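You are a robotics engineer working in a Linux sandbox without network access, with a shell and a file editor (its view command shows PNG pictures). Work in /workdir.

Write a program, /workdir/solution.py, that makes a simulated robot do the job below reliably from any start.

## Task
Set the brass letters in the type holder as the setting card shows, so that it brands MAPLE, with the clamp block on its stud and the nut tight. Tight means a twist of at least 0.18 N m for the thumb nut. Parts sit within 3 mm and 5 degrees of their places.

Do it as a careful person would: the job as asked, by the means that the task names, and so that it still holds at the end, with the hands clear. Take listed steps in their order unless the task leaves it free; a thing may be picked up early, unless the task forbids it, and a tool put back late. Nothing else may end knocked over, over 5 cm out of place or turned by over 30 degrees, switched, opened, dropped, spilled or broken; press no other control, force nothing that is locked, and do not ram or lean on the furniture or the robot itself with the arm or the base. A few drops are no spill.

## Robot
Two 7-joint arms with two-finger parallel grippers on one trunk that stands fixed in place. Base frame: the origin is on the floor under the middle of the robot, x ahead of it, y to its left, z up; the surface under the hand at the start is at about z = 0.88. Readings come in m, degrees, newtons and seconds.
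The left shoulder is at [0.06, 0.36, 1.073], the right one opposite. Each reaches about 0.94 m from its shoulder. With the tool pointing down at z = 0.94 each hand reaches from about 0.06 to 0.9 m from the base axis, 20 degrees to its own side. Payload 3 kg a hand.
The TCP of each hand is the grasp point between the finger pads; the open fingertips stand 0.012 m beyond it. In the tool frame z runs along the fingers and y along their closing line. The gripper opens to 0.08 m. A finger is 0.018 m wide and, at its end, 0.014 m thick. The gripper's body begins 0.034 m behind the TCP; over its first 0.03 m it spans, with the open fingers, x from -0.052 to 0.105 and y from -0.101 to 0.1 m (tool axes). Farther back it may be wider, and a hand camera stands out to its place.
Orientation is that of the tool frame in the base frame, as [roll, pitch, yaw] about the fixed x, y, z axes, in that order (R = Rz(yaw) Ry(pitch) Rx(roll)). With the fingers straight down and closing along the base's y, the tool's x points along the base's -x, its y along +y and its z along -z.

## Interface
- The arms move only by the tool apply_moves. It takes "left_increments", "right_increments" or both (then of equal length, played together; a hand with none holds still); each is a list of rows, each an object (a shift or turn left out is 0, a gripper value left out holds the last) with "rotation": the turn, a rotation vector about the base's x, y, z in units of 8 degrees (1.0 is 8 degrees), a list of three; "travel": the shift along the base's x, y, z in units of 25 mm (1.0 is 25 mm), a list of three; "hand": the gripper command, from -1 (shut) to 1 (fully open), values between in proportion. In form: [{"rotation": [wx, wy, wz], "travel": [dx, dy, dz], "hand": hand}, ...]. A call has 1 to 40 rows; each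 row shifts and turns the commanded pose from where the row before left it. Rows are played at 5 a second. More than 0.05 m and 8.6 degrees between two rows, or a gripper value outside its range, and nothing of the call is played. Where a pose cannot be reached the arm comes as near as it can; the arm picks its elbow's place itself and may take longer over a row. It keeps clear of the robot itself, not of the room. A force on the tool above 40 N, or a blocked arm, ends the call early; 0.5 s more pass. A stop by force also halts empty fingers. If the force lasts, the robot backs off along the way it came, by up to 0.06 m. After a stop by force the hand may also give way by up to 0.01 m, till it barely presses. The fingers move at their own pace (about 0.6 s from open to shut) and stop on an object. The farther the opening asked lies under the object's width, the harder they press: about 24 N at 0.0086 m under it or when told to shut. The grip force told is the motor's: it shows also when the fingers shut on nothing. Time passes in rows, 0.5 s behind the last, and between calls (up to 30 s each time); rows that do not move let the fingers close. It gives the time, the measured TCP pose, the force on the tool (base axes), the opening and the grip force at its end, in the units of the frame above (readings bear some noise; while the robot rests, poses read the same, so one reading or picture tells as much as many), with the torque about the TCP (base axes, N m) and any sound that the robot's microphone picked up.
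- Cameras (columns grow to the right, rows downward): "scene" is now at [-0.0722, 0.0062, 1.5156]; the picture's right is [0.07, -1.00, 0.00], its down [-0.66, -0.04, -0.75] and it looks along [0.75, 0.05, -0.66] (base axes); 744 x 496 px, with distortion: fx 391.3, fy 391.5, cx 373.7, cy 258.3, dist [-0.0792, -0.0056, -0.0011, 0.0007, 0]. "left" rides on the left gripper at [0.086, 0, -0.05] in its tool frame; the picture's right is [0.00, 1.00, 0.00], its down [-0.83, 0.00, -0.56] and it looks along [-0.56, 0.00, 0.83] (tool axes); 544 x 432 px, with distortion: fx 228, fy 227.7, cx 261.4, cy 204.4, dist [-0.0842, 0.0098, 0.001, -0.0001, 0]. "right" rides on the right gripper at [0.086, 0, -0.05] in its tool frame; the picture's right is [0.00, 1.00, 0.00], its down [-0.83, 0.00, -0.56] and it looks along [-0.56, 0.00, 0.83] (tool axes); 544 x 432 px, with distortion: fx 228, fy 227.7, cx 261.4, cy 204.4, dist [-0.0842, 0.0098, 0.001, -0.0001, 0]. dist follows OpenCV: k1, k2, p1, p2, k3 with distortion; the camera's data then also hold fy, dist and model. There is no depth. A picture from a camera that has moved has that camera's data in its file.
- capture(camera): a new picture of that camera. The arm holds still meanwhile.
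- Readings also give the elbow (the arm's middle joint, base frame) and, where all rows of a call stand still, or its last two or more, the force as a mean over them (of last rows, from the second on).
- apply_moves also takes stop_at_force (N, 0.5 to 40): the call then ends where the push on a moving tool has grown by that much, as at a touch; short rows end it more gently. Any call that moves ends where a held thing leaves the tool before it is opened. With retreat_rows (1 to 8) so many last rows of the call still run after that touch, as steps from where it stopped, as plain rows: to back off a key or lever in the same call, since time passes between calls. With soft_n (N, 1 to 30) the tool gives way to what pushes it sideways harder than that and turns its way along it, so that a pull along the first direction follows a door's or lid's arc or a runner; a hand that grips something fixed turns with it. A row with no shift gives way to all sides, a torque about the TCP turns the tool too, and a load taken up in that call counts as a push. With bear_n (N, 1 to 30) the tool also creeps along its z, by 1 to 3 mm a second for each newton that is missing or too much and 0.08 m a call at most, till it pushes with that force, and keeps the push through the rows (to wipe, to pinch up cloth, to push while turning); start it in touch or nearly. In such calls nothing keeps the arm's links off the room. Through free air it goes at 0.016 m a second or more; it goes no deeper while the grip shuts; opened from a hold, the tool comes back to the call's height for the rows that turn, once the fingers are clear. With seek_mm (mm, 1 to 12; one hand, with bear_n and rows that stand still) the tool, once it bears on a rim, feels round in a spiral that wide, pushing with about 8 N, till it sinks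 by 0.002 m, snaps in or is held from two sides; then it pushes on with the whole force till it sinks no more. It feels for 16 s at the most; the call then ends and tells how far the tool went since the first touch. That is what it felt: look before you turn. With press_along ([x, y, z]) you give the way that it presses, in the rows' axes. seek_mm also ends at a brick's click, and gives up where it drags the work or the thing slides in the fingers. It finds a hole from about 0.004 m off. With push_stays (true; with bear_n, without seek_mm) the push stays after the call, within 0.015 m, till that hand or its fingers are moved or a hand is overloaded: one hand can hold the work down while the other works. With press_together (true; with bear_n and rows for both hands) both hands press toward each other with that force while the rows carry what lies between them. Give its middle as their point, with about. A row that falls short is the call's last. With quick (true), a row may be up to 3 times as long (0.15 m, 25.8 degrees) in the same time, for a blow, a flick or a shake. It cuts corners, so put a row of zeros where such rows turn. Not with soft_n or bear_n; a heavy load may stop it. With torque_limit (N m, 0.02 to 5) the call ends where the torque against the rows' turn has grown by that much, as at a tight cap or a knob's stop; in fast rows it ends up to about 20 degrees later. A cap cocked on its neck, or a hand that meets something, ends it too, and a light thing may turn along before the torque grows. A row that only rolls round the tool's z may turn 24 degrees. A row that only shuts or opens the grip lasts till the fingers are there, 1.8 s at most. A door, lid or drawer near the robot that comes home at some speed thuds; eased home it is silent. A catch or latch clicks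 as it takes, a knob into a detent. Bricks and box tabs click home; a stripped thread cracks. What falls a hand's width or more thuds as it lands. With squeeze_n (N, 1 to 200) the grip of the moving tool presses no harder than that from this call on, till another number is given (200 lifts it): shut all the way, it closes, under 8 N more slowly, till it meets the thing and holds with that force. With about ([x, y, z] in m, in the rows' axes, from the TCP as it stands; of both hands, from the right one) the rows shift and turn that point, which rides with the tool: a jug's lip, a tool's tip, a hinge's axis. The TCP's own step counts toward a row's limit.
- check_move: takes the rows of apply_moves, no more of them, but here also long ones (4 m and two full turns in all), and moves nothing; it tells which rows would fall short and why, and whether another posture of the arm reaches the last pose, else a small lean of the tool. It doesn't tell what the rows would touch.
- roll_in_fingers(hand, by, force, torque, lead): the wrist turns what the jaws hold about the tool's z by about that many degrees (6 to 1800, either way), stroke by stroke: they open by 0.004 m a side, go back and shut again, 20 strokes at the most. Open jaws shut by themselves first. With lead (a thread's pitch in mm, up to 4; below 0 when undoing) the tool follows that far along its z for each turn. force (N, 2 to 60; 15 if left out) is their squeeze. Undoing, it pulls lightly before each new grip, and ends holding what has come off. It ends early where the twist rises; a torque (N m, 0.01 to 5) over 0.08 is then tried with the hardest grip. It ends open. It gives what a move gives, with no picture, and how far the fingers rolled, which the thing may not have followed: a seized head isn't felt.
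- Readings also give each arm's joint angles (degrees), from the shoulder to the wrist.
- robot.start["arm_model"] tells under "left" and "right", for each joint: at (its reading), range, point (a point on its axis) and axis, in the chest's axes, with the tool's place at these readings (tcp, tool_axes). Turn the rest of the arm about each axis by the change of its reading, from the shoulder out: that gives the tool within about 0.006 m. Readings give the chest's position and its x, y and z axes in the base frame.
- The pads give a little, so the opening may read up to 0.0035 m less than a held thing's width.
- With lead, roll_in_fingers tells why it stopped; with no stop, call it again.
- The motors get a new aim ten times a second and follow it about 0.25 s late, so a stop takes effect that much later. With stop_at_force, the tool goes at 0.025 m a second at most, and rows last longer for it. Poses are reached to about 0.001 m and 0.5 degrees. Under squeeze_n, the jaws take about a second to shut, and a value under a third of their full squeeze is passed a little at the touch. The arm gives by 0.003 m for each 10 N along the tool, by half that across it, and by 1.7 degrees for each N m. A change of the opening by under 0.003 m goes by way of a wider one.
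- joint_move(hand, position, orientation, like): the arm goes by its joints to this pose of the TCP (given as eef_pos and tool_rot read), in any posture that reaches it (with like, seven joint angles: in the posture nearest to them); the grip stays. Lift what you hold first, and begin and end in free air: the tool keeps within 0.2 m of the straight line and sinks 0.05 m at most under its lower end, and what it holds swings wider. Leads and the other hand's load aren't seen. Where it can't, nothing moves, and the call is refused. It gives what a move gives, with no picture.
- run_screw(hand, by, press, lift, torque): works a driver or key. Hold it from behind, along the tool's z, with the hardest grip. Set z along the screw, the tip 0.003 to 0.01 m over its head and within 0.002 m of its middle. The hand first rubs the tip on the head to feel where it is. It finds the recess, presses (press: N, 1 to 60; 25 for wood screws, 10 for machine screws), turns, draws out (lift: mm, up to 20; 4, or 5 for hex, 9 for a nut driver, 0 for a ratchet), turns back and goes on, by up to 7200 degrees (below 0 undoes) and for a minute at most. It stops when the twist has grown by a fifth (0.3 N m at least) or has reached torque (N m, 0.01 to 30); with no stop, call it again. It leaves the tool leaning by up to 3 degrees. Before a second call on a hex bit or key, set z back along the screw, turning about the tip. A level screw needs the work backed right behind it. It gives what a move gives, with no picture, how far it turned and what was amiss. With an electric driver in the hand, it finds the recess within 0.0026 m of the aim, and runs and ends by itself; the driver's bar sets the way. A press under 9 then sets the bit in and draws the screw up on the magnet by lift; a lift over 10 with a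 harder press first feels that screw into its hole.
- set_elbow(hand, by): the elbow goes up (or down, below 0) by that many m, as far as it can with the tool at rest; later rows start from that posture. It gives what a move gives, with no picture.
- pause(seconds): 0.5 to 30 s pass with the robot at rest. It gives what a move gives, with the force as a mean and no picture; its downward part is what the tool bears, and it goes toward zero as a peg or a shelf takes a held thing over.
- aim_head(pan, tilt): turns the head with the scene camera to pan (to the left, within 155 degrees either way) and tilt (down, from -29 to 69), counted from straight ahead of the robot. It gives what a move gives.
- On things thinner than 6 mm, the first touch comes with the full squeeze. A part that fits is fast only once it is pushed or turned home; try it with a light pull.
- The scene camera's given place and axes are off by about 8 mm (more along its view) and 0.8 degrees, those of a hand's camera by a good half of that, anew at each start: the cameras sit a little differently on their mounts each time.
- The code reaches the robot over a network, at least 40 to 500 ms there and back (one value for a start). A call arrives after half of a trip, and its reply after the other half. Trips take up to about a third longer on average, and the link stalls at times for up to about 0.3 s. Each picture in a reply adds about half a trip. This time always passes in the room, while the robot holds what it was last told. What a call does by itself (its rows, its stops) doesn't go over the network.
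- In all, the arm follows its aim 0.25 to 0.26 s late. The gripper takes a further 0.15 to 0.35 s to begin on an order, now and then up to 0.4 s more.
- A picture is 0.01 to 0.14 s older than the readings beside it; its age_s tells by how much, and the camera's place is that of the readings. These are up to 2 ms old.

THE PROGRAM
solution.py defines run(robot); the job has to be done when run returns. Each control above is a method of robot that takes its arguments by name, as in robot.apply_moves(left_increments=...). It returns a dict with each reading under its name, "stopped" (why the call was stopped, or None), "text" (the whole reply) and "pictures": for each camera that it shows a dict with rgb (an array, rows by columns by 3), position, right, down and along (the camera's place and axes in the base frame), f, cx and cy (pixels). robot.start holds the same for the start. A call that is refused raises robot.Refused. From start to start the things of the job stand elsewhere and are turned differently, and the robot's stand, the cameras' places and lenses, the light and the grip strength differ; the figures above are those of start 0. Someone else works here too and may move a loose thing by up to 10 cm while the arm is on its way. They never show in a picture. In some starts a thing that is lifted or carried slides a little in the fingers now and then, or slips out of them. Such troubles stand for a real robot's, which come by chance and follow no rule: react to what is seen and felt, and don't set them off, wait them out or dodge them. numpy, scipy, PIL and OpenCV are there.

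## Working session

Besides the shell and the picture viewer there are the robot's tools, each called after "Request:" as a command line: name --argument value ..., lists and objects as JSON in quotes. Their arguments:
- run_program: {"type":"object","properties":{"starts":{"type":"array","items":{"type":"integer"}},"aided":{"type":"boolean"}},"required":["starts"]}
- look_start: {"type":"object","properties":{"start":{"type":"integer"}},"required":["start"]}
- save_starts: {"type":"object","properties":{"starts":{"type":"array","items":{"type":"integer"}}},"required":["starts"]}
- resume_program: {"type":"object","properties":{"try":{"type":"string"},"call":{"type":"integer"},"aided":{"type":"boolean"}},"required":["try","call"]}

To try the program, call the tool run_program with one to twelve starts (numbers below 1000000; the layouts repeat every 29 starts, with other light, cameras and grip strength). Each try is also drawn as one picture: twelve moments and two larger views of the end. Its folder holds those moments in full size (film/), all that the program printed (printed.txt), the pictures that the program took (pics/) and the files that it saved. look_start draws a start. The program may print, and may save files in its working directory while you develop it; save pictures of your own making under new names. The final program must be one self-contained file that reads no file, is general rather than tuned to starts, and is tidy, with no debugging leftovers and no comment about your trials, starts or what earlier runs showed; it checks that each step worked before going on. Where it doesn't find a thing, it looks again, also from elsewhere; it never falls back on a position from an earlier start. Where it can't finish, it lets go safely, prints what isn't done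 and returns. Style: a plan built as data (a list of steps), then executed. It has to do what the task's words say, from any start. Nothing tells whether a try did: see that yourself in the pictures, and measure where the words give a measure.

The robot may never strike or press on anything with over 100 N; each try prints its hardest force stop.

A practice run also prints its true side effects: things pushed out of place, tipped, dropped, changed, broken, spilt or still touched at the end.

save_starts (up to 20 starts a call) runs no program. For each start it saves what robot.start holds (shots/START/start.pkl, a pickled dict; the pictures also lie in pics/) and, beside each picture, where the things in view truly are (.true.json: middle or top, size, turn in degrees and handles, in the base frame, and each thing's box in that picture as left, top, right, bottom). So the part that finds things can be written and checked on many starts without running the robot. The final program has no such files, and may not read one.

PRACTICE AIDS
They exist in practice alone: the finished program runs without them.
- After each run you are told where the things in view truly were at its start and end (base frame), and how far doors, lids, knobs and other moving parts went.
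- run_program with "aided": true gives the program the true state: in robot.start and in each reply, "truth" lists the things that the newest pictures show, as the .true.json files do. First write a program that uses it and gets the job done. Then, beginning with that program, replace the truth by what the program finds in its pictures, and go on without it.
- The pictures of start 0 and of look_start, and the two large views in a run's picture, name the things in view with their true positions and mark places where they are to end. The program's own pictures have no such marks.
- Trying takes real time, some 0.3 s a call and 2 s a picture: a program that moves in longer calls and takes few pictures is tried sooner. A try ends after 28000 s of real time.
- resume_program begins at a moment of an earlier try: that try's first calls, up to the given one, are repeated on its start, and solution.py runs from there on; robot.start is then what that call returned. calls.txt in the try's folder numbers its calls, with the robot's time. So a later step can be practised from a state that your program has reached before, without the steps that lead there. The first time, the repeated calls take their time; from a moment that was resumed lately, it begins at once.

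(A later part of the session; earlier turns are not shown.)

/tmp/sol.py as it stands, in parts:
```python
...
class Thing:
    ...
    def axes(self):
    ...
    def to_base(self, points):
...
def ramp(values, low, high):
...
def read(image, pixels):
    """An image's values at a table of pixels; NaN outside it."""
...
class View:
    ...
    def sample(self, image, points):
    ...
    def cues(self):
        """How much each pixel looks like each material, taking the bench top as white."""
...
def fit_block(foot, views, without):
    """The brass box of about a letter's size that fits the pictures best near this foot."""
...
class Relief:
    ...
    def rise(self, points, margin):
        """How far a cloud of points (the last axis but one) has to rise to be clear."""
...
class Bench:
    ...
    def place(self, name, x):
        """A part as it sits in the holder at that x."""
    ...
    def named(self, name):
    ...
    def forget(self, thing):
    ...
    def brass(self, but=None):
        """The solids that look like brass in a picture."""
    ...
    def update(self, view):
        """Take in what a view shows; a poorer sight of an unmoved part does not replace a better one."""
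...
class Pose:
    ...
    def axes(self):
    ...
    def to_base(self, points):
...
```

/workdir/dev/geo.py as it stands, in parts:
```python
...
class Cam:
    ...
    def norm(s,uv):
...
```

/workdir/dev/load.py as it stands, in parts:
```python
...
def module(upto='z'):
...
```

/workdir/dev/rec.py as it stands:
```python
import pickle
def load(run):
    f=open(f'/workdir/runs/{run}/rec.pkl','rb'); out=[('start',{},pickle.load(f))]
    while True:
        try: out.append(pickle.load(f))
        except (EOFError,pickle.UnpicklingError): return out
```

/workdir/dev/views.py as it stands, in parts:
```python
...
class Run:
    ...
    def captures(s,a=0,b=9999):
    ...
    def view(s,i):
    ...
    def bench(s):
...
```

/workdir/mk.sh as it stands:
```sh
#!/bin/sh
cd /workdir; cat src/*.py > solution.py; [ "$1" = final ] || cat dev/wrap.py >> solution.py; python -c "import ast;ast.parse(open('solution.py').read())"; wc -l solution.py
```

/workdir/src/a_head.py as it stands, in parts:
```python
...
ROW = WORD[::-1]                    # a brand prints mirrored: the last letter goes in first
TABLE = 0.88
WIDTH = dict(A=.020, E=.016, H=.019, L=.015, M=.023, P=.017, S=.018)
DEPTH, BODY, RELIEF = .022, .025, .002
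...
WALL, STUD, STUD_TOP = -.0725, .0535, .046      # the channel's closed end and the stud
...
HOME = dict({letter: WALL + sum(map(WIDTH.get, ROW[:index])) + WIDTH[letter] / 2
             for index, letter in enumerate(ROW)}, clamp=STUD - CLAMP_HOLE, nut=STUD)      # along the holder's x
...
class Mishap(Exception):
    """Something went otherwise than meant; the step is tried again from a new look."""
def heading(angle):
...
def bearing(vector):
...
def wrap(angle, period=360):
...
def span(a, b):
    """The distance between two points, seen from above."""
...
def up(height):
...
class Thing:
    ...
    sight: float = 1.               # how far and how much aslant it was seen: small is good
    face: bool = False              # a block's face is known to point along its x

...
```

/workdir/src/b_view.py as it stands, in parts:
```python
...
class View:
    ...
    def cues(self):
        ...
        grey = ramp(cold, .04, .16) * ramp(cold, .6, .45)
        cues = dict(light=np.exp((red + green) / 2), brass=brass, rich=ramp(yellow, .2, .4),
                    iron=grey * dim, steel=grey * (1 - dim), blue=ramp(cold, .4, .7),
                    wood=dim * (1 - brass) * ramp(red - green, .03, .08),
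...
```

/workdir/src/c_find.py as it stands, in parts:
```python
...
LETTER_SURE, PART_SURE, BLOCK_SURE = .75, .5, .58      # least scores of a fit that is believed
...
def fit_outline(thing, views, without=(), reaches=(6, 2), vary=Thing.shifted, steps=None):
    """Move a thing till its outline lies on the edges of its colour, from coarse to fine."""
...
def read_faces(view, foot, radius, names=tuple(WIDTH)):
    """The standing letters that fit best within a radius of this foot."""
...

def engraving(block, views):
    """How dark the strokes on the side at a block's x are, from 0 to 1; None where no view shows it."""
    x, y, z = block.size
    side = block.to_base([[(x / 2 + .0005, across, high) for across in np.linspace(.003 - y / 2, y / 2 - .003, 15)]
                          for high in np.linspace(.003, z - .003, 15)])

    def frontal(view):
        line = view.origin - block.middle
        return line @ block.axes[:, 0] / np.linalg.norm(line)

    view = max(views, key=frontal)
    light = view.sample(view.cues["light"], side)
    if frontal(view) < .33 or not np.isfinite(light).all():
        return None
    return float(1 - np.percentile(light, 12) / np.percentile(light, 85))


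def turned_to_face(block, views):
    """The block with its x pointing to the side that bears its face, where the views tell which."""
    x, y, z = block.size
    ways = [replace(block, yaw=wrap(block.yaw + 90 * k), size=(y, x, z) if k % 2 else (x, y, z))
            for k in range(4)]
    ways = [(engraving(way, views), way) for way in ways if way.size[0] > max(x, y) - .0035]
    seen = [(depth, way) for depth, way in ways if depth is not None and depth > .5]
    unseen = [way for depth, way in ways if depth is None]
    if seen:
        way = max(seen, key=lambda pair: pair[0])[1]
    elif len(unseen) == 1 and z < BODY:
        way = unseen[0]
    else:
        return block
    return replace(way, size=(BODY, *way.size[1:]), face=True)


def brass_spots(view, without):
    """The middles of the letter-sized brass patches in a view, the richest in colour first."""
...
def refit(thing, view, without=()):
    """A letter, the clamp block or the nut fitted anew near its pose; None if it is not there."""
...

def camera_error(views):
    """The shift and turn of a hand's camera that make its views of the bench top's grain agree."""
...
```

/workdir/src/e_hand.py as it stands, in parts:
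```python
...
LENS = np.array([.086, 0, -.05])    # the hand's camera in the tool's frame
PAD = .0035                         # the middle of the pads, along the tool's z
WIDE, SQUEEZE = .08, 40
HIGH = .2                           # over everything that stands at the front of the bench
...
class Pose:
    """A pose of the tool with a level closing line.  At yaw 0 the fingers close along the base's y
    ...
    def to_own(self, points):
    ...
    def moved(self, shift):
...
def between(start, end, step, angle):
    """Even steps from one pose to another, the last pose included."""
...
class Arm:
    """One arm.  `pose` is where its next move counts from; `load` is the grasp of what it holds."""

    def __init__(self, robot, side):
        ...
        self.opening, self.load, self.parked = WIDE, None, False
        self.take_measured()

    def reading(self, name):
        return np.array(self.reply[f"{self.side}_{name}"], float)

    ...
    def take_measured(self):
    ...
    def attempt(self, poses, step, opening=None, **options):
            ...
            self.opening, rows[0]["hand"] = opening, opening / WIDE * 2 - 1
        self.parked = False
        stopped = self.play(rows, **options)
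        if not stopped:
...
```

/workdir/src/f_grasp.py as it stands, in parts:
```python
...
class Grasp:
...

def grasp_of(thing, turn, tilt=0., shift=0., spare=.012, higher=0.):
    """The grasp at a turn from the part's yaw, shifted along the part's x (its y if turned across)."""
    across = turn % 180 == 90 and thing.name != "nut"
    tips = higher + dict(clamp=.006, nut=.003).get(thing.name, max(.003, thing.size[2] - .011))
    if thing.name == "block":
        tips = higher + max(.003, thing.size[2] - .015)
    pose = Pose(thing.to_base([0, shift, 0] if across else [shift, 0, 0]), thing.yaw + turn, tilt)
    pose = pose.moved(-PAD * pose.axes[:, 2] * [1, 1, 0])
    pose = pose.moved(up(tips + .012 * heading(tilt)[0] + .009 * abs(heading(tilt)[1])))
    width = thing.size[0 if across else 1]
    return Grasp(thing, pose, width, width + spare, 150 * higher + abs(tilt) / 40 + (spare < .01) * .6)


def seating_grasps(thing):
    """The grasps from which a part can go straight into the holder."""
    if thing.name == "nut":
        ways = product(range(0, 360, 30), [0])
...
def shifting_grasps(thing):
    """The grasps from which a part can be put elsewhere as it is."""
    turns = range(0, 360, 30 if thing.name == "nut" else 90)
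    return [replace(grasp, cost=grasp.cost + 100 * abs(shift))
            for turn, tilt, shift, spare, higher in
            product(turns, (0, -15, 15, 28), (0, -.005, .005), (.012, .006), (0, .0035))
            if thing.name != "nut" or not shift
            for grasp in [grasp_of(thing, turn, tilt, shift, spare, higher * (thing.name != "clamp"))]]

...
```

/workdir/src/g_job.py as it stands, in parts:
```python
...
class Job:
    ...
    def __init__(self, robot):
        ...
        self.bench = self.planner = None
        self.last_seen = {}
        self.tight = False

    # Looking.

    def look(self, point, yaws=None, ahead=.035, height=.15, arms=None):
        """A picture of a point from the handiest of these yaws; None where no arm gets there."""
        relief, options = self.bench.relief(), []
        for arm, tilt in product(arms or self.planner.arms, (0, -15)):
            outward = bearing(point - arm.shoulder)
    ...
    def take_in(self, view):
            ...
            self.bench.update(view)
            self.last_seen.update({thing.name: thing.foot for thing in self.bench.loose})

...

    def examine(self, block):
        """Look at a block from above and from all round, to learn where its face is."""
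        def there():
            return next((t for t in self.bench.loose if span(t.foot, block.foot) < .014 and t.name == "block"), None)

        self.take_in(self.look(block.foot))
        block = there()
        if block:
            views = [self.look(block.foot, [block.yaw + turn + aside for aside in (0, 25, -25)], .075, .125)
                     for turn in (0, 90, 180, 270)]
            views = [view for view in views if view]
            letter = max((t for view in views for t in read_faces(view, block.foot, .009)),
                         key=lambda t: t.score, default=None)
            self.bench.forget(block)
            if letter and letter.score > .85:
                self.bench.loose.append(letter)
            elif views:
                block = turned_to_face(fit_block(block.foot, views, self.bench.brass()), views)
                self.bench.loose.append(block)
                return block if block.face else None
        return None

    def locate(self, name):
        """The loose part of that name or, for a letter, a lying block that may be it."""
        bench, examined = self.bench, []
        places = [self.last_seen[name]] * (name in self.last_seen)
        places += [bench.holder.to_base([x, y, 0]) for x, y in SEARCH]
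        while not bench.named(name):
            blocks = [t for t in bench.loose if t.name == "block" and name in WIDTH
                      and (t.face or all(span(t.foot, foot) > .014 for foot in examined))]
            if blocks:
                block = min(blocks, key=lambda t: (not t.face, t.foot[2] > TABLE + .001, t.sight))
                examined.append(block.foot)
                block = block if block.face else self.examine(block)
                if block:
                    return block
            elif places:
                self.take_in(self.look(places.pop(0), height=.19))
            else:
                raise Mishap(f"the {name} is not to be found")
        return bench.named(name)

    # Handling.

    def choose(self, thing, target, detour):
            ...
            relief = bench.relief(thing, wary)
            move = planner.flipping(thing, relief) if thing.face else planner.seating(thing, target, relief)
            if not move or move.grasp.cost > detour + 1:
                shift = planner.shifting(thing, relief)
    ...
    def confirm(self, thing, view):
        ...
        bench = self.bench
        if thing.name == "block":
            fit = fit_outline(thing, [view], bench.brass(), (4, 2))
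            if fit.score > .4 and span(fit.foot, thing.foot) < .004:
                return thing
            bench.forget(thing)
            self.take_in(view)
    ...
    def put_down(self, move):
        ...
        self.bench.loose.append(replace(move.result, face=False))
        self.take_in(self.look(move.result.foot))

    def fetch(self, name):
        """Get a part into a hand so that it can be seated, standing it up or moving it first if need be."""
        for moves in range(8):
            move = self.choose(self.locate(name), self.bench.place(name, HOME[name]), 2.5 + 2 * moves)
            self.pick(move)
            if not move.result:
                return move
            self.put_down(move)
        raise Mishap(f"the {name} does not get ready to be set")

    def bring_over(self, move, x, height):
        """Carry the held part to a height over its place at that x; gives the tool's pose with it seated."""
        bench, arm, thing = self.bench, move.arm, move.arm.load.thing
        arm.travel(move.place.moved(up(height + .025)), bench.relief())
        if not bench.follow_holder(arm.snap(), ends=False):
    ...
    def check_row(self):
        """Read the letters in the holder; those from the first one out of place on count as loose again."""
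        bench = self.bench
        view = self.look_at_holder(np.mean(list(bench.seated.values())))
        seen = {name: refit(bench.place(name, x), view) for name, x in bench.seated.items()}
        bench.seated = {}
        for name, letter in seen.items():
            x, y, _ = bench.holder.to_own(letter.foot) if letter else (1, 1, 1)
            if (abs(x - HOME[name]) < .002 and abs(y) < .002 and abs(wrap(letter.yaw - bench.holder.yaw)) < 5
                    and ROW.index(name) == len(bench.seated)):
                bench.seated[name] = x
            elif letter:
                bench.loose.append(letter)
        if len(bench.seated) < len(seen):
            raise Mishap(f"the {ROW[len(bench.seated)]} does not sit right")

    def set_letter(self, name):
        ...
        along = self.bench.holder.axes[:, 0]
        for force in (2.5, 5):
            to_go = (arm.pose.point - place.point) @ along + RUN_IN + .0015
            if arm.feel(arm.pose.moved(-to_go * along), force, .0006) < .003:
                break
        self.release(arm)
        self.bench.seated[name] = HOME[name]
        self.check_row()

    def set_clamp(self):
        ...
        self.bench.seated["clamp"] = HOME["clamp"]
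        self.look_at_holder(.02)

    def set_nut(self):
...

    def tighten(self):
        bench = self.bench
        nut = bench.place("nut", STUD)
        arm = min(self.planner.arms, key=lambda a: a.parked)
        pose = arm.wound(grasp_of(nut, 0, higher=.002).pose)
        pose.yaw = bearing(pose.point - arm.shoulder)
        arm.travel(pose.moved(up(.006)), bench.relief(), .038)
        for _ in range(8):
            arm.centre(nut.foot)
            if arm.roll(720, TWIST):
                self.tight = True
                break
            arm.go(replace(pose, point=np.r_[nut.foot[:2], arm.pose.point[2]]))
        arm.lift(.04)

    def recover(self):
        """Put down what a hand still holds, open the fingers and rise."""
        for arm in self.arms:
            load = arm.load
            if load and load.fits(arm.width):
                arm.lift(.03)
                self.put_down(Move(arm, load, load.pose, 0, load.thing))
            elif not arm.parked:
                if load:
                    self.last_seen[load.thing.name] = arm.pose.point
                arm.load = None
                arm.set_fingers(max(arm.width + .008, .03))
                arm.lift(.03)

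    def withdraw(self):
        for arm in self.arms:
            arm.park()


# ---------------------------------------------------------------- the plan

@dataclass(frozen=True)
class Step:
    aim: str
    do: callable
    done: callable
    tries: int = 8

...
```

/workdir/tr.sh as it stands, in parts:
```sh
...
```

View /workdir/v/a.png

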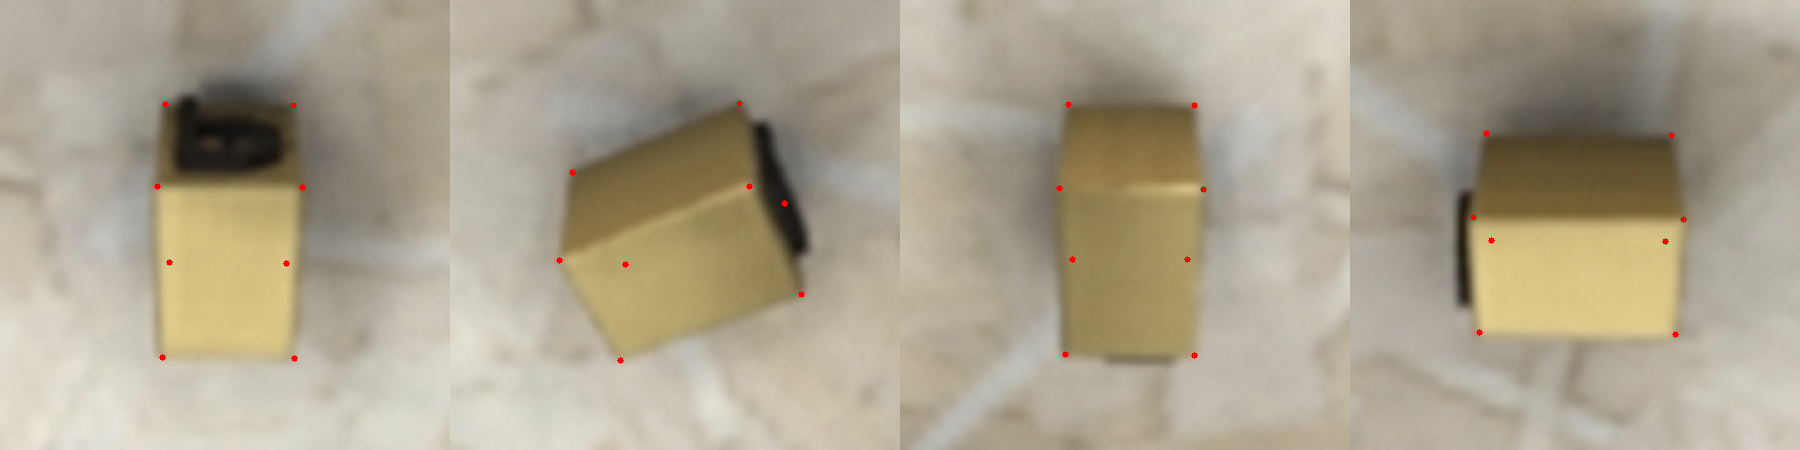

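```bash
cd /workdir && cat > /tmp/t10.py <<'E'
import sys; sys.path.insert(0,'dev')
import rec
R=rec.load('011_start6')
for i,(n,k,r) in enumerate(R):
    if n=='roll_in_fingers':
        print(i,k,r['stopped'],[l for l in r['text'].split('\n') if not l.startswith(('left_','right_','chest','head','clock'))], [x for x in r if not x.startswith(('left_','right_'))])
E
python /tmp/t10.py; n=$(grep -n "roll_" runs/011_start6/trace.txt | head -1 | awk -F: '{print $2}' | awk '{print $1}'); ./tr.sh 011_start6 $((n-32)) 999 take_in; for r in 012_start9 012_start10; do grep -B4 "held thing left" runs/$r/trace.txt | grep apply | cut -c1-130; done
```

```text
205 {'hand': 'right', 'by': 360, 'force': 40, 'torque': 0.27, 'lead': 0.8} None ['fingers rolled: 360.0', 'strokes: 3'] ['stopped', 'text', 'clock', 'chest position', 'chest axes', 'head pan, tilt', 'fingers rolled', 'strokes', 'truth', 'pictures']
211 {'hand': 'right', 'by': 720, 'force': 40, 'torque': 0.27, 'lead': 0.8} None ['fingers rolled: 720.0', 'strokes: 6'] ['stopped', 'text', 'clock', 'chest position', 'chest axes', 'head pan, tilt', 'fingers rolled', 'strokes', 'truth', 'pictures']
214 {'hand': 'right', 'by': 720, 'force': 40, 'torque': 0.27, 'lead': 0.8} None ['fingers rolled: 720.0', 'strokes: 6'] ['stopped', 'text', 'clock', 'chest position', 'chest axes', 'head pan, tilt', 'fingers rolled', 'strokes', 'truth', 'pictures']
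216 {'hand': 'right', 'by': 720, 'force': 40, 'torque': 0.27, 'lead': 0.8} the twist at the wrist rose to the torque asked for ['fingers rolled: 365.0', 'strokes: 5', 'stopped: the twist at the wrist rose to the torque asked for'] ['stopped', 'text', 'clock', 'chest position', 'chest axes', 'head pan, tilt', 'fingers rolled', 'strokes', 'truth', 'pictures']
173 401 apply r 3 {'squeeze_n': 40} [.5216,-.1621,.897] [179.9,.3,157.4] F [.3,.6,-.7] M .0 w .0217 31.9 
174 403 apply r 5 [.5199,-.1618,.9183] [179.9,.2,157.4] F [-.4,-.4,-.8] M .0 w .0217 32.3 
175 405 apply r 5 [.5193,-.1623,.9565] [179.9,.3,157.4] F [-1.0,.5,-.9] M .0 w .0217 32.0 
176 410 apply r 19 [.5551,-.0793,.9742] [180.0,.2,-89.6] F [.0,-.5,-.6] M -.02 w .0217 31.8 
177 410 < follow_holder holder[.5547,-.0282,.88] -90.0 s0.84/.27
178 413 apply r 5 [.5551,-.0789,.9479] [180.0,.1,-89.6] F [.0,-.1,-1.4] M -.03 w .0217 32.5 
179 414 apply r 3 [.5541,-.0785,.9473] [180.0,.2,-89.6] F [-.1,-.5,-.8] M .0 w .0217 32.5 
180 416 apply r 3 [.5551,-.0788,.9476] [180.0,.1,-89.6] F [.6,-.1,.2] M .02 w .0217 32.1 
181 417 apply r 3 [.554,-.0787,.9473] [180.0,.2,-89.6] F [.3,.6,-1.0] M -.02 w .0217 31.9 
181 417 < bring_over P[.5547,-.0791,.919] 90 0
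182 419 apply r 14 {'f': 4} [.5544,-.0789,.9442] [180.0,.2,-89.6] F [-.5,-.3,.3] M .0 w .0217 31.7 STOP4 force
183 431 apply r 3 {'bear_n': 6,'seek_mm': 4} [.5552,-.0855,.9394] [-180.0,1.0,-88.9] F [-.7,-3.6,.0] M -.02 w .0217 31.7 STOP3 sank [.0009,-.0067,-.0045]
184 432 apply r 9 {'f': 4} [.555,-.0854,.9366] [180.0,1.1,-88.9] F [-.5,-3.0,-1.2] M .03 w .0217 32.3 STOP4 force
185 439 apply r 3 {'bear_n': 6,'seek_mm': 4} [.5542,-.0858,.9266] [180.0,1.3,-89.9] F [.7,.4,.2] M -.01 w .0217 31.7 STOP3 sank [-.0007,-.0003,-.0063]
186 441 apply r 3 {'f': 4} [.5542,-.0858,.9266] [180.0,1.3,-89.9] F [.2,.3,-.7] M .02 w .0217 32.0 
187 443 apply r 3 {'squeeze_n': 40} [.5541,-.0858,.9266] [180.0,1.3,-89.9] F [.0,-.5,-.5] M .01 w .0342 .0 
188 445 apply r 6 [.5541,-.0868,.9567] [180.0,1.3,-89.9] F [.0,.3,.0] M .0 w .0342 .0 
188 445 < locate nut[.5955,-.2013,.88] 9.5 s0.83/.21
189 445 < choose <right nut[.5955,-.2013,.88] 9.5 s0.83/.21 P[.5955,-.2013,.895] -80 0 o0.038 -> P[.5547,-.0817,.929] -45 0 c0.7 seat>
190 452 apply r 26 [.5943,-.2004,.9399] [180.0,.1,99.6] F [-.6,-.4,-.4] M -.03 w .0376 .0 
191 452 < confirm nut[.5961,-.2011,.88] 9.5 s0.89/.17
192 456 apply r 4 [.5951,-.2008,.9094] [180.0,.1,99.6] F [.6,-.2,-.4] M .01 w .0376 .1 
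193 457 apply r 3 [.596,-.201,.9094] [180.0,.1,99.6] F [.0,.1,-.7] M -.02 w .0376 .2 
194 460 apply r 7 {'f': 4} [.5971,-.2002,.895] [180.0,.1,99.6] F [.4,-.4,-.1] M .01 w .0376 .1 
195 462 apply r 3 {'squeeze_n': 40} [.5971,-.2002,.895] [180.0,.1,99.6] F [.0,.1,-.4] M .01 w .0249 32.0 
196 464 apply r 5 [.5965,-.2004,.9158] [180.0,.1,99.6] F [.2,-.7,-.7] M .03 w .0249 31.8 
197 466 apply r 5 [.5965,-.201,.9517] [180.0,.1,99.6] F [.4,-.2,-.4] M .01 w .0249 31.8 
198 469 apply r 10 [.5559,-.0804,.9708] [180.0,-.1,134.6] F [-.2,.1,-.7] M .01 w .0249 32.0 
199 469 < follow_holder holder[.5559,-.033,.88] -90.2 s0.61/.17
200 471 apply r 5 [.5562,-.0848,.945] [180.0,-.1,134.6] F [.2,.2,-.2] M -.02 w .0249 32.0 
201 473 apply r 3 [.5551,-.0857,.945] [180.0,-.1,134.6] F [.0,.4,-.5] M .02 w .0249 32.0 
201 473 < bring_over P[.5553,-.086,.929] -45 0
202 475 apply r 9 {'f': 4} [.5553,-.0854,.9411] [180.0,-.1,134.6] F [-.5,1.4,.0] M -.02 w .0249 31.4 STOP4 force
203 479 apply r 3 {'bear_n': 5,'seek_mm': 3} [.5535,-.0863,.9349] [-179.9,.0,135.1] F [.3,-1.1,1.7] M .01 w .0247 31.9 STOP3 sank [-.0017,-.001,-.006]
204 480 apply r 3 {'f': 4} [.5535,-.0863,.9349] [-179.9,.0,135.1] F [-.1,-.6,.0] M .02 w .0247 31.7 STOP2 force
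205 509 roll_ r 0 {'by': 360,'force': 40,'torque': .27,'lead': .8} [.5543,-.0872,.934] [179.9,.0,134.7] F [.3,-.2,.4] M -.04 w .0389 .1 fingers rolled: 360.0
206 511 apply r 6 [.5547,-.0868,.964] [179.9,.0,134.7] F [.2,.2,.4] M .03 w .0389 .0 
207 515 apply r 13 [.5538,-.0866,.9364] [-180.0,-.1,-151.1] F [-.2,.9,-.1] M -.01 w .0389 .0 
208 516 apply r 3 [.5563,-.0867,.9365] [-180.0,.0,-151.1] F [-.2,-.5,.0] M .02 w .0389 .0 
209 518 apply r 3 [.5563,-.0859,.9374] [-180.0,.0,-151.1] F [.3,-1.2,-.8] M .0 w .0385 .0 
210 519 apply r 3 [.5561,-.0867,.9376] [-180.0,.0,-151.1] F [-1.0,-.2,-.6] M -.01 w .0386 .0 
211 573 roll_ r 0 {'by': 720,'force': 40,'torque': .27,'lead': .8} [.5539,-.0878,.9352] [-179.8,-.5,-151.0] F [-.2,-.4,-.3] M .0 w .0391 .1 fingers rolled: 720.0
212 574 apply r 3 [.5546,-.0874,.935] [-179.9,.0,-151.3] F [-.1,.0,.2] M .0 w .0391 .2 
213 576 apply r 3 [.5557,-.0865,.9361] [-179.9,.0,-151.3] F [.6,.5,.1] M -.02 w .0391 .0 
214 630 roll_ r 0 {'by': 720,'force': 40,'torque': .27,'lead': .8} [.5542,-.0875,.9345] [-179.2,-.3,-151.6] F [.2,.3,.2] M .02 w .04 .0 fingers rolled: 720.0
215 632 apply r 3 [.5555,-.0867,.9343] [180.0,.2,-151.0] F [-.4,-.7,-.6] M .0 w .0398 .1 
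216 670 roll_ r 0 {'by': 720,'force': 40,'torque': .27,'lead': .8} [.5546,-.0877,.9333] [-179.8,-.3,-121.6] F [.1,.2,.4] M .01 w .0399 .0 the twist at the wrist rose to the torque asked for fingers rolled: 365.
217 672 apply r 7 [.5534,-.0888,.973] [-179.8,-.3,-121.6] F [.3,.0,.2] M .01 w .0399 .0 
218 678 apply r 25 [.301,-.5815,1.1695] [-179.9,.1,179.9] F [-.3,.7,-.7] M .02 w .0399 .1 
 43  127     apply l 3 {'squeeze_n': 40} [0.6081, 0.2833, 0.9089] [-179.9, -28.1, -147.3] F [1.0, 0.1, -0.3] M 0.0 w 0.0216 40.2  
 44  129     apply l 5  [0.6079, 0.2835, 0.9287] [-179.9, -28.1, -147.3] F [-0.7, 0.3, -0.7] M 0.01 w 0.0216 39.6  
 45  130     apply l 4  [0.6088, 0.2841, 0.9592] [-179.9, -28.1, -147.3] F [-0.1, 0.4, -0.4] M -0.03 w 0.0216 39.5  
 46  133     apply l 24  [0.5923, 0.1639, 0.9581] [179.7, -28.1, -145.1] F [-0.9, -0.9, -0.1] M -0.02 w 0.0001 30.1 stopped in row
 52  135     apply l 3 {'squeeze_n': 40} [0.5982, -0.1168, 0.9057] [179.9, -0.1, 10.2] F [0.1, -0.6, -0.4] M -0.02 w 0.0212 42.5  
 53  136     apply l 5  [0.5983, -0.1174, 0.9259] [179.9, -0.1, 10.2] F [0.7, -0.5, -1.2] M 0.0 w 0.0212 43.0  
 54  138     apply l 4  [0.5978, -0.1169, 0.9499] [179.9, -0.1, 10.2] F [-0.1, 0.6, -0.2] M 0.01 w 0.0212 42.6  
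 55  140     apply l 19  [0.5569, 0.0163, 0.9593] [179.5, 0.0, 45.3] F [0.7, -0.3, -0.3] M 0.0 w 0.0 31.5 stopped in row 9 (left h
125  266     apply l 8 {'stop_at_force': 4} [0.5025, 0.3028, 0.906] [-179.9, 0.0, 100.8] F [0.2, -0.3, 0.0] M 0.0 w 0.0339 0.0  
126  268     apply l 3 {'squeeze_n': 40} [0.5024, 0.3028, 0.906] [-179.9, 0.0, 100.8] F [0.0, -0.2, -0.5] M 0.01 w 0.0213 43.2  
127  269     apply l 5  [0.5031, 0.3022, 0.9254] [-179.9, 0.0, 100.8] F [-0.6, -0.2, -0.5] M 0.01 w 0.0213 43.0  
128  271     apply l 5  [0.5032, 0.3025, 0.9644] [-179.9, 0.0, 100.9] F [0.2, 0.3, -0.2] M -0.03 w 0.0001 30.7 stopped in row 5 (l
```

```bash
cd /workdir && grep -h HELD runs/011*/trace.txt runs/012*/trace.txt | cut -c1-80 | awk '{printf "%s | ", $0} END {print ""}' | sed 's/  */ /g'; cat dev/data.py | head -50; ls dev shots | tr '\n' ' '
```

```text
 89 199 HELD E [-0.3 0.1 0.5] tilt 0 | 111 239 HELD L [ 0.1 0.1 -0.2] tilt 0 | 39 103 HELD E [-0.2 0.1 0.3] tilt 0 | 65 149 HELD E [-0.5 0.4 -0.1] tilt 0 | 91 194 HELD E [-1.2 0.1 0.5] tilt 0 | 
import sys; sys.path.insert(0,'/workdir/dev')
from geo import *
import os
def tool(l):
    h=l['cam']; return np.array(l['read'][h+'_eef_pos']),Rot.from_euler('xyz',l['read'][h+'_tool_rot'],degrees=True).as_matrix()
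sift=cv2.SIFT_create(contrastThreshold=0.008)
def calib(L,verbose=False,use=None):
    cams=[Cam(l['pic']) for l in L]
    T=[tool(l) for l in L]
    Rm=Rot.from_matrix([R.T@c.R for (p,R),c in zip(T,cams)]).mean().as_matrix()
    t0=np.mean([R.T@(c.p-p) for (p,R),c in zip(T,cams)],0)
    for c,(p,R) in zip(cams,T): c.p=p+c.R@Rm.T@t0
    F=[]
    idx=range(len(cams)) if use is None else use
    for i in idx:
        c=cams[i]
        ctr=c.hit([[261,150]],0.88)[0]
        im,P=c.ortho(ctr,[0,-1,0],[-1,0,0],600,600,0.0008)
        uv=c.proj(P); m=(uv[...,0]>10)&(uv[...,0]<534)&(uv[...,1]>8)&(uv[...,1]<258)
        k,d=sift.detectAndCompute(cv2.cvtColor(im,cv2.COLOR_RGB2GRAY),m.astype(np.uint8))
        xy=np.array([q.pt for q in k]); W=ctr+np.c_[-(xy[:,1]-299.5),-(xy[:,0]-299.5),0*xy[:,0]]*0.0008
        F.append((i,W,c.proj(W),d))
    M=[]
    for a in range(len(F)):
        for b in range(a+1,len(F)):
            mm=cv2.BFMatcher().knnMatch(F[a][3],F[b][3],k=2)
            g=[(x.queryIdx,x.trainIdx) for x,y in mm if x.distance<0.7*y.distance and np.linalg.norm(F[a][1][x.queryIdx]-F[b][1][x.trainIdx])<0.025]
            if len(g)>5:
                g=np.array(g); i,j=F[a][0],F[b][0]; M.append((i,j,cams[i].norm(F[a][2][g[:,0]]),cams[j].norm(F[b][2][g[:,1]])))
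    def hit(c,n,z): d=n@c.R.T; return (c.p+d*((z-c.p[2])/d[:,2])[:,None])[:,:2]
    def res(x):
        cc=[c.corrected(x) for c in cams]
        return np.concatenate([(hit(cc[i],a,0.88)-hit(cc[j],b,0.88)).ravel() for i,j,a,b in M])*1000
    x=np.zeros(6)
    for fs in [2,0.7,0.3]: x=least_squares(res,x,loss='cauchy',f_scale=fs,x_scale=1e-3).x
    if verbose: print(len(cams),sum(len(m[2]) for m in M),np.round(t0*1000,1),np.round((t0+Rm@x[:3])*1000,2),np.round(np.degrees(x[3:]),2),np.round(np.median(abs(res(x))),2),np.round(Rot.from_matrix(Rm).as_rotvec(degrees=True),1),cams[0].K[0,0])
    return [c.corrected(x) for c in cams]
def load(run):
    f=f'/workdir/runs/{run}/cal.pkl'
    if os.path.exists(f): return pickle.load(open(f,'rb'))
    L=pickle.load(open(f'/workdir/runs/{run}/log.pkl','rb'))
    for h in('left','right'):
        S=[l for l in L if l['cam']==h]
        print(run,h); calib(S,True,range(4))
        for l,c in zip(S,calib(S,True)): l['c']=c
    pickle.dump(L,open(f,'wb')); return L
RUNS=['005_start%d'%s for s in(2,4,7,9,15,18)]
if __name__=='__main__':
    G={}; ly=[]
    for r in RUNS:
dev: ba.py base.py base2.py data.py ex1.py ex2.py ex3.py ex4.py ex5.py ex6.py geo.py load.py m1.py m2.py m3.py rec.py views.py wrap.py  shots: 0 1 10 11 12 13 14 15 16 17 18 19 2 3 4 5 6 7 8 9 
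```

```bash
cd /workdir && cat > /tmp/t11.py <<'E'
import sys; sys.path.insert(0,'dev')
import views, load, numpy as np, cv2, re
from dataclasses import replace
S=load.module()
def ink(block,vs):
    x,y,z=block.size
    side=block.to_base([[(x/2+.001,a,h) for a in np.linspace(.003-y/2,y/2-.003,15)] for h in np.linspace(.003,z-.003,15)])
    fr=lambda v:(v.origin-block.middle)@block.axes[:,0]/np.linalg.norm(v.origin-block.middle)
    v=max(vs,key=fr); l=v.sample(v.cues['light'],side); rich=v.sample(v.cues['rich'],side)
    return round(fr(v),2), round(float(np.percentile(l,15)),2), round(float(np.mean(S.ramp(l,.45,.3)*(1-rich))),2)
for run in ['012_start10','012_start9','012_start11','012_start2','012_start4']:
    r=views.Run(S,run); b=r.bench(); L=open(f'runs/{run}/trace.txt').read().split('\n'); k=0
    for l in L:
        if '> examine' in l and k<3:
            k+=1; n=int(l.split()[0]); foot=np.array(eval(re.search(r'\[[^\]]*\]',l).group()))
            vs=[r.view(i) for i in r.captures(n+1)[1:5]]
            if not vs: continue
            blk=S.fit_block(foot,vs,b.brass()); x,y,z=blk.size
            print(run,n,np.round(blk.size,4),round(blk.score,2),[ink(replace(blk,yaw=blk.yaw+90*k,size=(y,x,z) if k%2 else (x,y,z)),vs) for k in range(4)])
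E
python /tmp/t11.py | sed 's/np.float64//g'
```

```text
012_start10 133 [0.024  0.0162 0.0217] 0.79 [((0.53), 0.5, 0.0), ((0.52), 0.42, 0.03), ((0.51), 0.16, 0.97), ((0.48), 0.49, 0.0)]
012_start10 191 [0.024  0.0162 0.0217] 0.79 [((0.52), 0.51, 0.0), ((0.51), 0.42, 0.02), ((0.51), 0.17, 0.96), ((0.48), 0.49, 0.0)]
012_start10 252 [0.0239 0.0163 0.0218] 0.79 [((0.53), 0.5, 0.0), ((0.52), 0.42, 0.02), ((0.52), 0.17, 0.94), ((0.48), 0.49, 0.0)]
012_start9 48 [0.0245 0.0211 0.0159] 0.77 [((0.54), 0.21, 0.46), ((0.48), 0.4, 0.06), ((0.54), 0.35, 0.06), ((0.54), 0.47, 0.0)]
```

```bash
cd /workdir && cp -r src /tmp/src_v1 && cat > /tmp/ed.py <<'E'
def sub(f,a,b):
    p='/workdir/src/'+f; s=open(p).read(); assert s.count(a)==1,(f,s.count(a),a[:60]); open(p,'w').write(s.replace(a,b))
def cut(f,a,z,b):
    """replace from marker a up to (not including) marker z"""
    p='/workdir/src/'+f; s=open(p).read(); assert s.count(a)==1,(f,s.count(a),a[:60]); i=s.index(a); j=s.index(z,i+len(a)) if z else len(s); open(p,'w').write(s[:i]+b+s[j:])
E
cat > /tmp/e1.py <<'E'
import sys; sys.path.insert(0,'/tmp')
from ed import *
sub('a_head.py',"face: bool = False              # a block's face is known to point along its x","face: bool = False              # a block's side at its x is the one to be turned up")
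sub('b_view.py','''        cues = dict(light=np.exp((red + green) / 2), brass=brass, rich=ramp(yellow, .2, .4),
''','''        light, rich = np.exp((red + green) / 2), ramp(yellow, .2, .4)
        cues = dict(light=light, brass=brass, rich=rich, ink=ramp(light, .45, .3) * (1 - rich),
''')
cut('c_find.py','def engraving(','def brass_spots','''def engraving(block, views):
    """The share of black strokes on the side at a block's x; None where no view shows that side."""
    x, y, z = block.size
    side = block.to_base([[(x / 2 + .001, across, high) for across in np.linspace(.003 - y / 2, y / 2 - .003, 15)]
                          for high in np.linspace(.003, z - .003, 15)])

    def frontal(view):
        line = view.origin - block.middle
        return line @ block.axes[:, 0] / np.linalg.norm(line)

    view = max(views, key=frontal)
    ink = view.sample(view.cues["ink"], side)
    return float(ink.mean()) if frontal(view) > .33 and np.isfinite(ink).all() else None


def turned_to_face(block, views):
    """The block with its x pointing to the side to be turned up, where the views tell which: the side
    that bears its face or, if it stands on its face, a narrow one."""
    x, y, z = block.size
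    ways = [replace(block, yaw=wrap(block.yaw + 90 * k), size=(y, x, z) if k % 2 else (x, y, z), face=True)
            for k in range(4)]
    ways = [(engraving(way, views), way) for way in ways if way.size[0] > max(x, y) - .0035]
    seen = [(share, way) for share, way in ways if share is not None and share > .18]
    unseen = [way for share, way in ways if share is None]
    if block.score < BLOCK_SURE:
        return block
    if seen or len(unseen) == 1 and z < BODY - .001:
        way = max(seen, key=lambda pair: pair[0])[1] if seen else unseen[0]
        return replace(way, size=(BODY, *way.size[1:]))
    return max((way for _, way in ways), key=lambda way: way.size[0]) if z > BODY - .001 else block


''')
cut('f_grasp.py','def grasp_of(','def seating_grasps','''def grasp_of(thing, turn, tilt=0., shift=0., spare=.012, higher=0.):
    """The grasp at a turn from the part's yaw, shifted along the part's x (its y if turned across).
    Fingers that come askew turn the part square as they shut."""
    across, askew = (0, 0) if thing.name == "nut" else (round(turn / 90) % 2, abs(wrap(turn, 90)))
    tips = higher + dict(clamp=.006, nut=.003).get(thing.name, max(.003, thing.size[2] - .011))
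    if thing.name == "block":
        tips = higher + max(.003, thing.size[2] - .015)
    pose = Pose(thing.to_base([0, shift, 0] if across else [shift, 0, 0]), thing.yaw + turn, tilt)
    pose = pose.moved(-PAD * pose.axes[:, 2] * [1, 1, 0])
    pose = pose.moved(up(tips + .012 * heading(tilt)[0] + .009 * abs(heading(tilt)[1])))
    width, length = thing.size[1 - across], thing.size[across]
    opening = np.dot([width, length], heading(askew)[:2]) + spare
    return Grasp(thing, pose, width, opening, 150 * higher + abs(tilt) / 40 + askew / 8 + (spare < .01) * .6)


''')
sub('f_grasp.py','''    turns = range(0, 360, 30 if thing.name == "nut" else 90)
    return [replace(grasp, cost=grasp.cost + 100 * abs(shift))
            for turn, tilt, shift, spare, higher in
            product(turns, (0, -15, 15, 28), (0, -.005, .005), (.012, .006), (0, .0035))
            if thing.name != "nut" or not shift
''','''    return [replace(grasp, cost=grasp.cost + 100 * abs(shift))
            for turn, tilt, shift, spare, higher in
            product(range(0, 360, 18), (0, -15, 15, 28), (0, -.005, .005), (.012, .006), (0, .0035))
            if not shift or thing.name != "nut" and turn % 90 == 0
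''')
# job
sub('g_job.py','''        self.last_seen = {}
''','''        self.leads = {}             # for each part, the places where it was last seen or may have fallen
''')
sub('g_job.py',"self.last_seen.update({thing.name: thing.foot for thing in self.bench.loose})","self.leads.update({thing.name: [thing.foot] for thing in self.bench.loose})")
sub('g_job.py','''        relief, options = self.bench.relief(), []
        for arm, tilt in product(arms or self.planner.arms, (0, -15)):''','''        relief, options = self.bench.relief(), []
        for arm, tilt in product(arms or [arm for arm in self.arms if arm.load] or self.planner.arms, (0, -15)):''')
cut('g_job.py','    def examine(','    # Handling.','''    def examine(self, block):
        """Look at a block from above and from all round; gives it with its true size and its face, if any."""
        bench = self.bench
        self.take_in(self.look(block.foot))
        block = next((t for t in bench.loose if span(t.foot, block.foot) < .014 and t.name == "block"), None)
        views = block and [view for turn in (0, 90, 180, 270) if (view := self.look(
            block.foot, [block.yaw + turn + aside for aside in (0, 25, -25)], .075, .125))]
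        if not views:
            return None
        letter = max((t for view in views for t in read_faces(view, block.foot, .009)),
                     key=lambda t: t.score, default=None)
        bench.forget(block)
        if letter and letter.score > .85:
            bench.loose.append(letter)
            return None
        bench.loose.append(turned_to_face(fit_block(block.foot, views, bench.brass()), views))
        return bench.loose[-1]

    def locate(self, name):
        """The loose part of that name or, for a letter, a block that may be it."""
        bench, examined = self.bench, []
        leads = self.leads.get(name, [])
        first, further = list(leads), [bench.holder.to_base([x, y, 0]) for x, y in SEARCH]

        def remoteness(block):
            return min((span(block.foot, lead) for lead in leads), default=.1 * (block.foot[2] > TABLE + .001))

        while not bench.named(name):
            blocks = [t for t in bench.loose if t.name == "block" and name in WIDTH
                      and (t.face or all(span(t.foot, foot) > .014 for foot in examined))]
            if first:
                self.take_in(self.look(first.pop(0), height=.19))
            elif blocks:
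                block = min(blocks, key=lambda t: remoteness(t) + t.sight / 10 - t.face / 50)
                examined.append(block.foot)
                block = block if block.face else self.examine(block)
                if block and (block.face or leads and remoteness(block) < .08):
                    return block
            elif further:
                first.append(further.pop(0))
            else:
                raise Mishap(f"the {name} is not to be found")
        return bench.named(name)

''')
sub('g_job.py','''            move = planner.flipping(thing, relief) if thing.face else planner.seating(thing, target, relief)
''','''            if thing.name == "block":
                move = thing.face and planner.flipping(thing, relief)
            else:
                move = planner.seating(thing, target, relief)
''')
sub('g_job.py','''        self.take_in(self.look(move.result.foot))
''','''        self.take_in(self.look(move.result.foot))
''')
cut('g_job.py','    def fetch(','    def bring_over','''    def fetch(self, name):
        """Get a part into a hand so that it can be seated, standing it up or moving it first if need be."""
        self.wanted = name
        for moves in range(8):
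            move = self.choose(self.locate(name), self.bench.place(name, HOME[name]), 2.5 + 2 * moves)
            self.pick(move)
            if not move.result:
                return move
            self.put_down(move)
            if move.result.name == "block":
                self.leads[name] = [move.result.foot]
        raise Mishap(f"the {name} does not get ready to be set")

''')
sub('g_job.py','''        self.tight = False

''','''        self.wanted = None
        self.tight = False

''')
sub('g_job.py','''        for force in (2.5, 5):
            to_go = (arm.pose.point - place.point) @ along + RUN_IN + .0015
            if arm.feel(arm.pose.moved(-to_go * along), force, .0006) < .003:
''','''        for force in (3.5, 5, 7):
            to_go = (arm.pose.point - place.point) @ along + RUN_IN + .0015
            if arm.feel(arm.pose.moved(-to_go * along), force, .0006) < .003:
''')
sub('g_job.py','''        view = self.look_at_holder(np.mean(list(bench.seated.values())))
        seen = {name: refit(bench.place(name, x), view) for name, x in bench.seated.items()}
        bench.seated = {}
        for name, letter in seen.items():
            x, y, _ = bench.holder.to_own(letter.foot) if letter else (1, 1, 1)
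            if (abs(x - HOME[name]) < .002 and abs(y) < .002 and abs(wrap(letter.yaw - bench.holder.yaw)) < 5
                    and ROW.index(name) == len(bench.seated)):
                bench.seated[name] = x
            elif letter:
                bench.loose.append(letter)
''','''        view = self.look_at_holder(np.mean([0, *bench.seated.values()]))
        seen = {name: refit_seated(bench.place(name, x), view) for name, x in bench.seated.items()}
        bench.seated = {}
        for name, part in seen.items():
            x, y, _ = bench.holder.to_own(part.foot) if part else (1, 1, 1)
            if (abs(x - HOME[name]) < .002 and abs(y) < .002 and abs(wrap(part.yaw - bench.holder.yaw)) < 5
                    and list(HOME).index(name) == len(bench.seated)):
                bench.seated[name] = x
            elif part:
                bench.loose.append(part)
''')
sub('g_job.py','''        """Read the letters in the holder; those from the first one out of place on count as loose again."""''','''        """Look at the parts in the holder; those from the first one out of place on count as loose again."""''')
sub('g_job.py','the {ROW[len(bench.seated)]} does','the {list(HOME)[len(bench.seated)]} does')
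sub('g_job.py','''        self.look_at_holder(.02)
''','''        self.check_row()
''')
sub('c_find.py','''def camera_error(''','''def refit_seated(thing, view):
    """As refit, for a part in the holder, where the stud fills the hole."""
    if thing.name in WIDTH:
        return refit(thing, view)
    fit = fit_outline(thing, [view], (), (4, 2))
    return replace(fit, yaw=thing.yaw if thing.name == "nut" else fit.yaw) if fit.score > .3 else None


def camera_error(''')
cut('g_job.py','    def tighten(','    def withdraw','''    def tighten(self):
        bench = self.bench
        nut = bench.place("nut", STUD)
        arm = min(self.planner.arms, key=lambda a: a.parked)
        pose = arm.wound(grasp_of(nut, 0, higher=.002).pose)
        pose.yaw = bearing(pose.point - arm.shoulder)
        arm.travel(pose.moved(up(.006)), bench.relief(), .038)
        for _ in range(8):
            arm.centre(nut.foot)
            if arm.roll(720, TWIST):
                break
            arm.go(replace(pose, point=np.r_[nut.foot[:2], max(pose.point[2], arm.pose.point[2])]))
        else:
            raise Mishap("the nut does not get tight")
        arm.lift(.02)
        arm.set_fingers(0)
        down = replace(pose, point=nut.foot + up(nut.size[2] + TIP))
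        arm.feel(down.moved(up(-.004)), 3, .001)
        proud = arm.reading("eef_pos")[2] - down.point[2]
        print("proud", proud)
        arm.lift(.03)
        if abs(proud) > .003:
            raise Mishap("the nut is not down on the clamp block")
        self.check_row()
        self.tight = True

    def let_go(self, arm):
        """Put down what a hand still holds, or note where it may have fallen; then rise."""
        load = arm.load
        if load and load.fits(arm.width):
            arm.lift(.03)
            relief = self.bench.relief()
            move = self.planner.first_reached(self.planner.setting_down(arm, load, load.pose.tilt, relief))
            self.put_down(move or Move(arm, load, load.pose, 0, load.thing))
        elif load:
            way = [replace(arm.pose, point=arm.origin), *between(replace(arm.pose, point=arm.origin), arm.pose, .12, 1)]
            self.leads[self.wanted] = [pose.point for pose in way[::-1]]
            arm.load = None
        elif not arm.parked and arm.pose.point[2] < TABLE + .07:
            arm.set_fingers(min(WIDE, arm.width + .008))
            arm.lift(.03)

    def recover(self):
        """Free the hands after a hitch, and see how things stand in the holder."""
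        for arm in self.arms:
            self.let_go(arm)
        if self.planner:
            self.check_row()

''')
sub('e_hand.py','''PAD = .0035                         # the middle of the pads, along the tool's z
''','''PAD, TIP = .0035, .012              # the middle of the pads and the fingertips, along the tool's z
''')
sub('e_hand.py','''        self.parked = False
        stopped = self.play''','''        self.parked, self.origin = False, self.pose.point
        stopped = self.play''')
sub('e_hand.py','''        self.take_measured()

    def reading''','''        self.take_measured()
        self.origin = self.pose.point

    def reading''')
sub('e_hand.py','''`pose` is where its next move counts from; `load` is the grasp of what it holds."""''','''`pose` is where its next move counts from, `origin` where its last one began, and `load`
    the grasp of what it holds."""''')
E
python /tmp/e1.py && sed -i 's/tries: int = 8/tries: int = 6/' src/g_job.py && ./mk.sh && cat /tmp/t8.py | head -40
```

```text
1696 solution.py
import sys; sys.path.insert(0,'/workdir/dev')
from load import *
import json
S=module(); exec(open('/workdir/dev/wrap.py').read(),S.__dict__)
class R:
    Refused=ValueError
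    def check_move(s,**k): return dict(text='ok')
for s in map(int,sys.argv[1:]):
    r=R(); r.start=pickle.load(open(f'shots/{s}/start.pkl','rb')); T={t['name']:t for f in glob.glob(f'shots/{s}/pics/*.true.json') for t in json.load(open(f))['things']}
    job=S.Job(r)
    for a in job.arms: a.parked=True
    mk=lambda n,k:S.Thing(n,np.array([*T[k]['centre'][:2],T[k]['foot_top_z'][0]]),T[k]['yaw'])
    h=mk('holder','type holder'); B=job.bench=S.Bench(h); B.map_fixtures([]) if 0 else None
    B.fixtures=[mk('board','type board') if 'type board' in T else S.Thing('board',h.to_base([.035,.115,0]),h.yaw)]+([mk('card','setting card')] if 'setting card' in T else [])
    vj=T.get('vice jaw'); u=h.to_own(np.array(vj['centre']))[0] if vj else .32
    B.fixtures.append(S.Thing('vice',h.to_base([u,h.to_own(np.array(vj['centre']))[1]+.055 if vj else -.01,0]),h.yaw))
    B.ground=S.lattice(h.foot,h.yaw,.4,.3,.002); v=h.to_own(B.ground)[...,1]; B.bare=np.float32((v>-.085)&(v<.2))
    N={'clamp':'clamp block','nut':'thumb nut',**{c:f'letter {c.lower()} type' for c in 'AEHLMPS'}}
    for n,k in N.items():
        if k not in T: print('missing',k); continue
        t=mk(n,k)
        if T[k]['tilt']:
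            z=T[k]['foot_top_z'][1]-T[k]['foot_top_z'][0]; t=S.Thing('block',t.foot,t.yaw+(90 if abs(z-.022)<.0005 else 0),(.025,S.WIDTH[n] if abs(z-.022)<.0005 else .022,z),face=True); t.true=n
        B.loose.append(t)
    job.planner=S.Planner(B,job.arms); out=[]; t0=time.time()
    for n in list(S.ROW)+['clamp','nut']:
        for i in range(5):
            t=B.named(n) or next((x for x in B.loose if getattr(x,'true',0)==n),None)
            if t is None: break
            try: m=job.choose(t,B.place(n,S.HOME[n]),2.5+2*i)
            except S.Mishap as e: out.append(f'{n}:FAIL'); break
            B.forget(m.grasp.thing)
            out.append(f"{n if m.grasp.thing is t else '*'+m.grasp.thing.name}:{m.arm.side[0]}{m.cost:.1f}"+(f'(t{m.grasp.pose.tilt:.0f}>{m.place.tilt:.0f})' if m.result else ''))
            if not m.result: B.seated[n]=S.HOME[n]; break
            res=m.result
            if res.name=='block' and not res.face: res=S.Thing(n,res.foot,res.yaw+(90 if abs(res.size[0]-.022)<.0005 else 0))
            elif res.name=='block': res.true=m.grasp.thing.true
            B.loose.append(res)
    print(s,' '.join(out),round(time.time()-t0,1),flush=True)
```

```bash
cd /workdir && cat > /tmp/e2.py <<'E'
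import sys; sys.path.insert(0,'/tmp')
from ed import *
sub('g_job.py','''            way = [replace(arm.pose, point=arm.origin), *between(replace(arm.pose, point=arm.origin), arm.pose, .12, 1)]
            self.leads[self.wanted] = [pose.point for pose in way[::-1]]
''','''            way = np.linspace(arm.pose.point, arm.origin, 1 + round(span(arm.pose.point, arm.origin) / .1))
            self.leads[self.wanted if load.thing.name == "block" else load.thing.name] = list(way)
''')
E
python /tmp/e2.py && ./mk.sh && sed -i 's/thing.name=="block" and not res.face/X/' /tmp/t8.py && python /tmp/t8.py 2 4 9 11 2>&1 | tail
```

```text
1696 solution.py
2 E:r1.7(t0>0) E:r4.2(t45>-27) E:r1.7 L:l1.3 P:r1.9(t0>0) P:r1.4 A:l1.9 M:r1.5 clamp:l3.3(t-15>-15) clamp:r1.3 nut:r1.4 11.1
4 E:r2.7(t28>28) E:r11.6(t-25>55) E:r2.8(t-15>-15) E:r1.4 L:l3.9(t15>15) L:r1.7 P:l3.8 A:r1.5 M:r2.8(t-25>55) M:r1.7 clamp:r1.5(t15>15) clamp:r1.8 nut:l1.2 13.5
9 E:l2.1(t0>0) E:r1.4 L:l2.1(t0>0) L:r2.3(t-25>55) L:l1.8 P:l1.5 A:l1.0 M:r2.2(t-15>-15) M:l1.5 clamp:l6.4(t-15>-15) clamp:l1.1 nut:l1.0 24.6
11 E:r1.3 *M:r3.7(t15>15) L:r5.0(t-15>-15) L:r12.3(t-25>55) L:l1.4 P:r2.0(t28>28) P:l2.0 A:l2.6(t-15>-15) A:r1.6 M:r1.3 clamp:r2.4 nut:r1.0 11.1
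```

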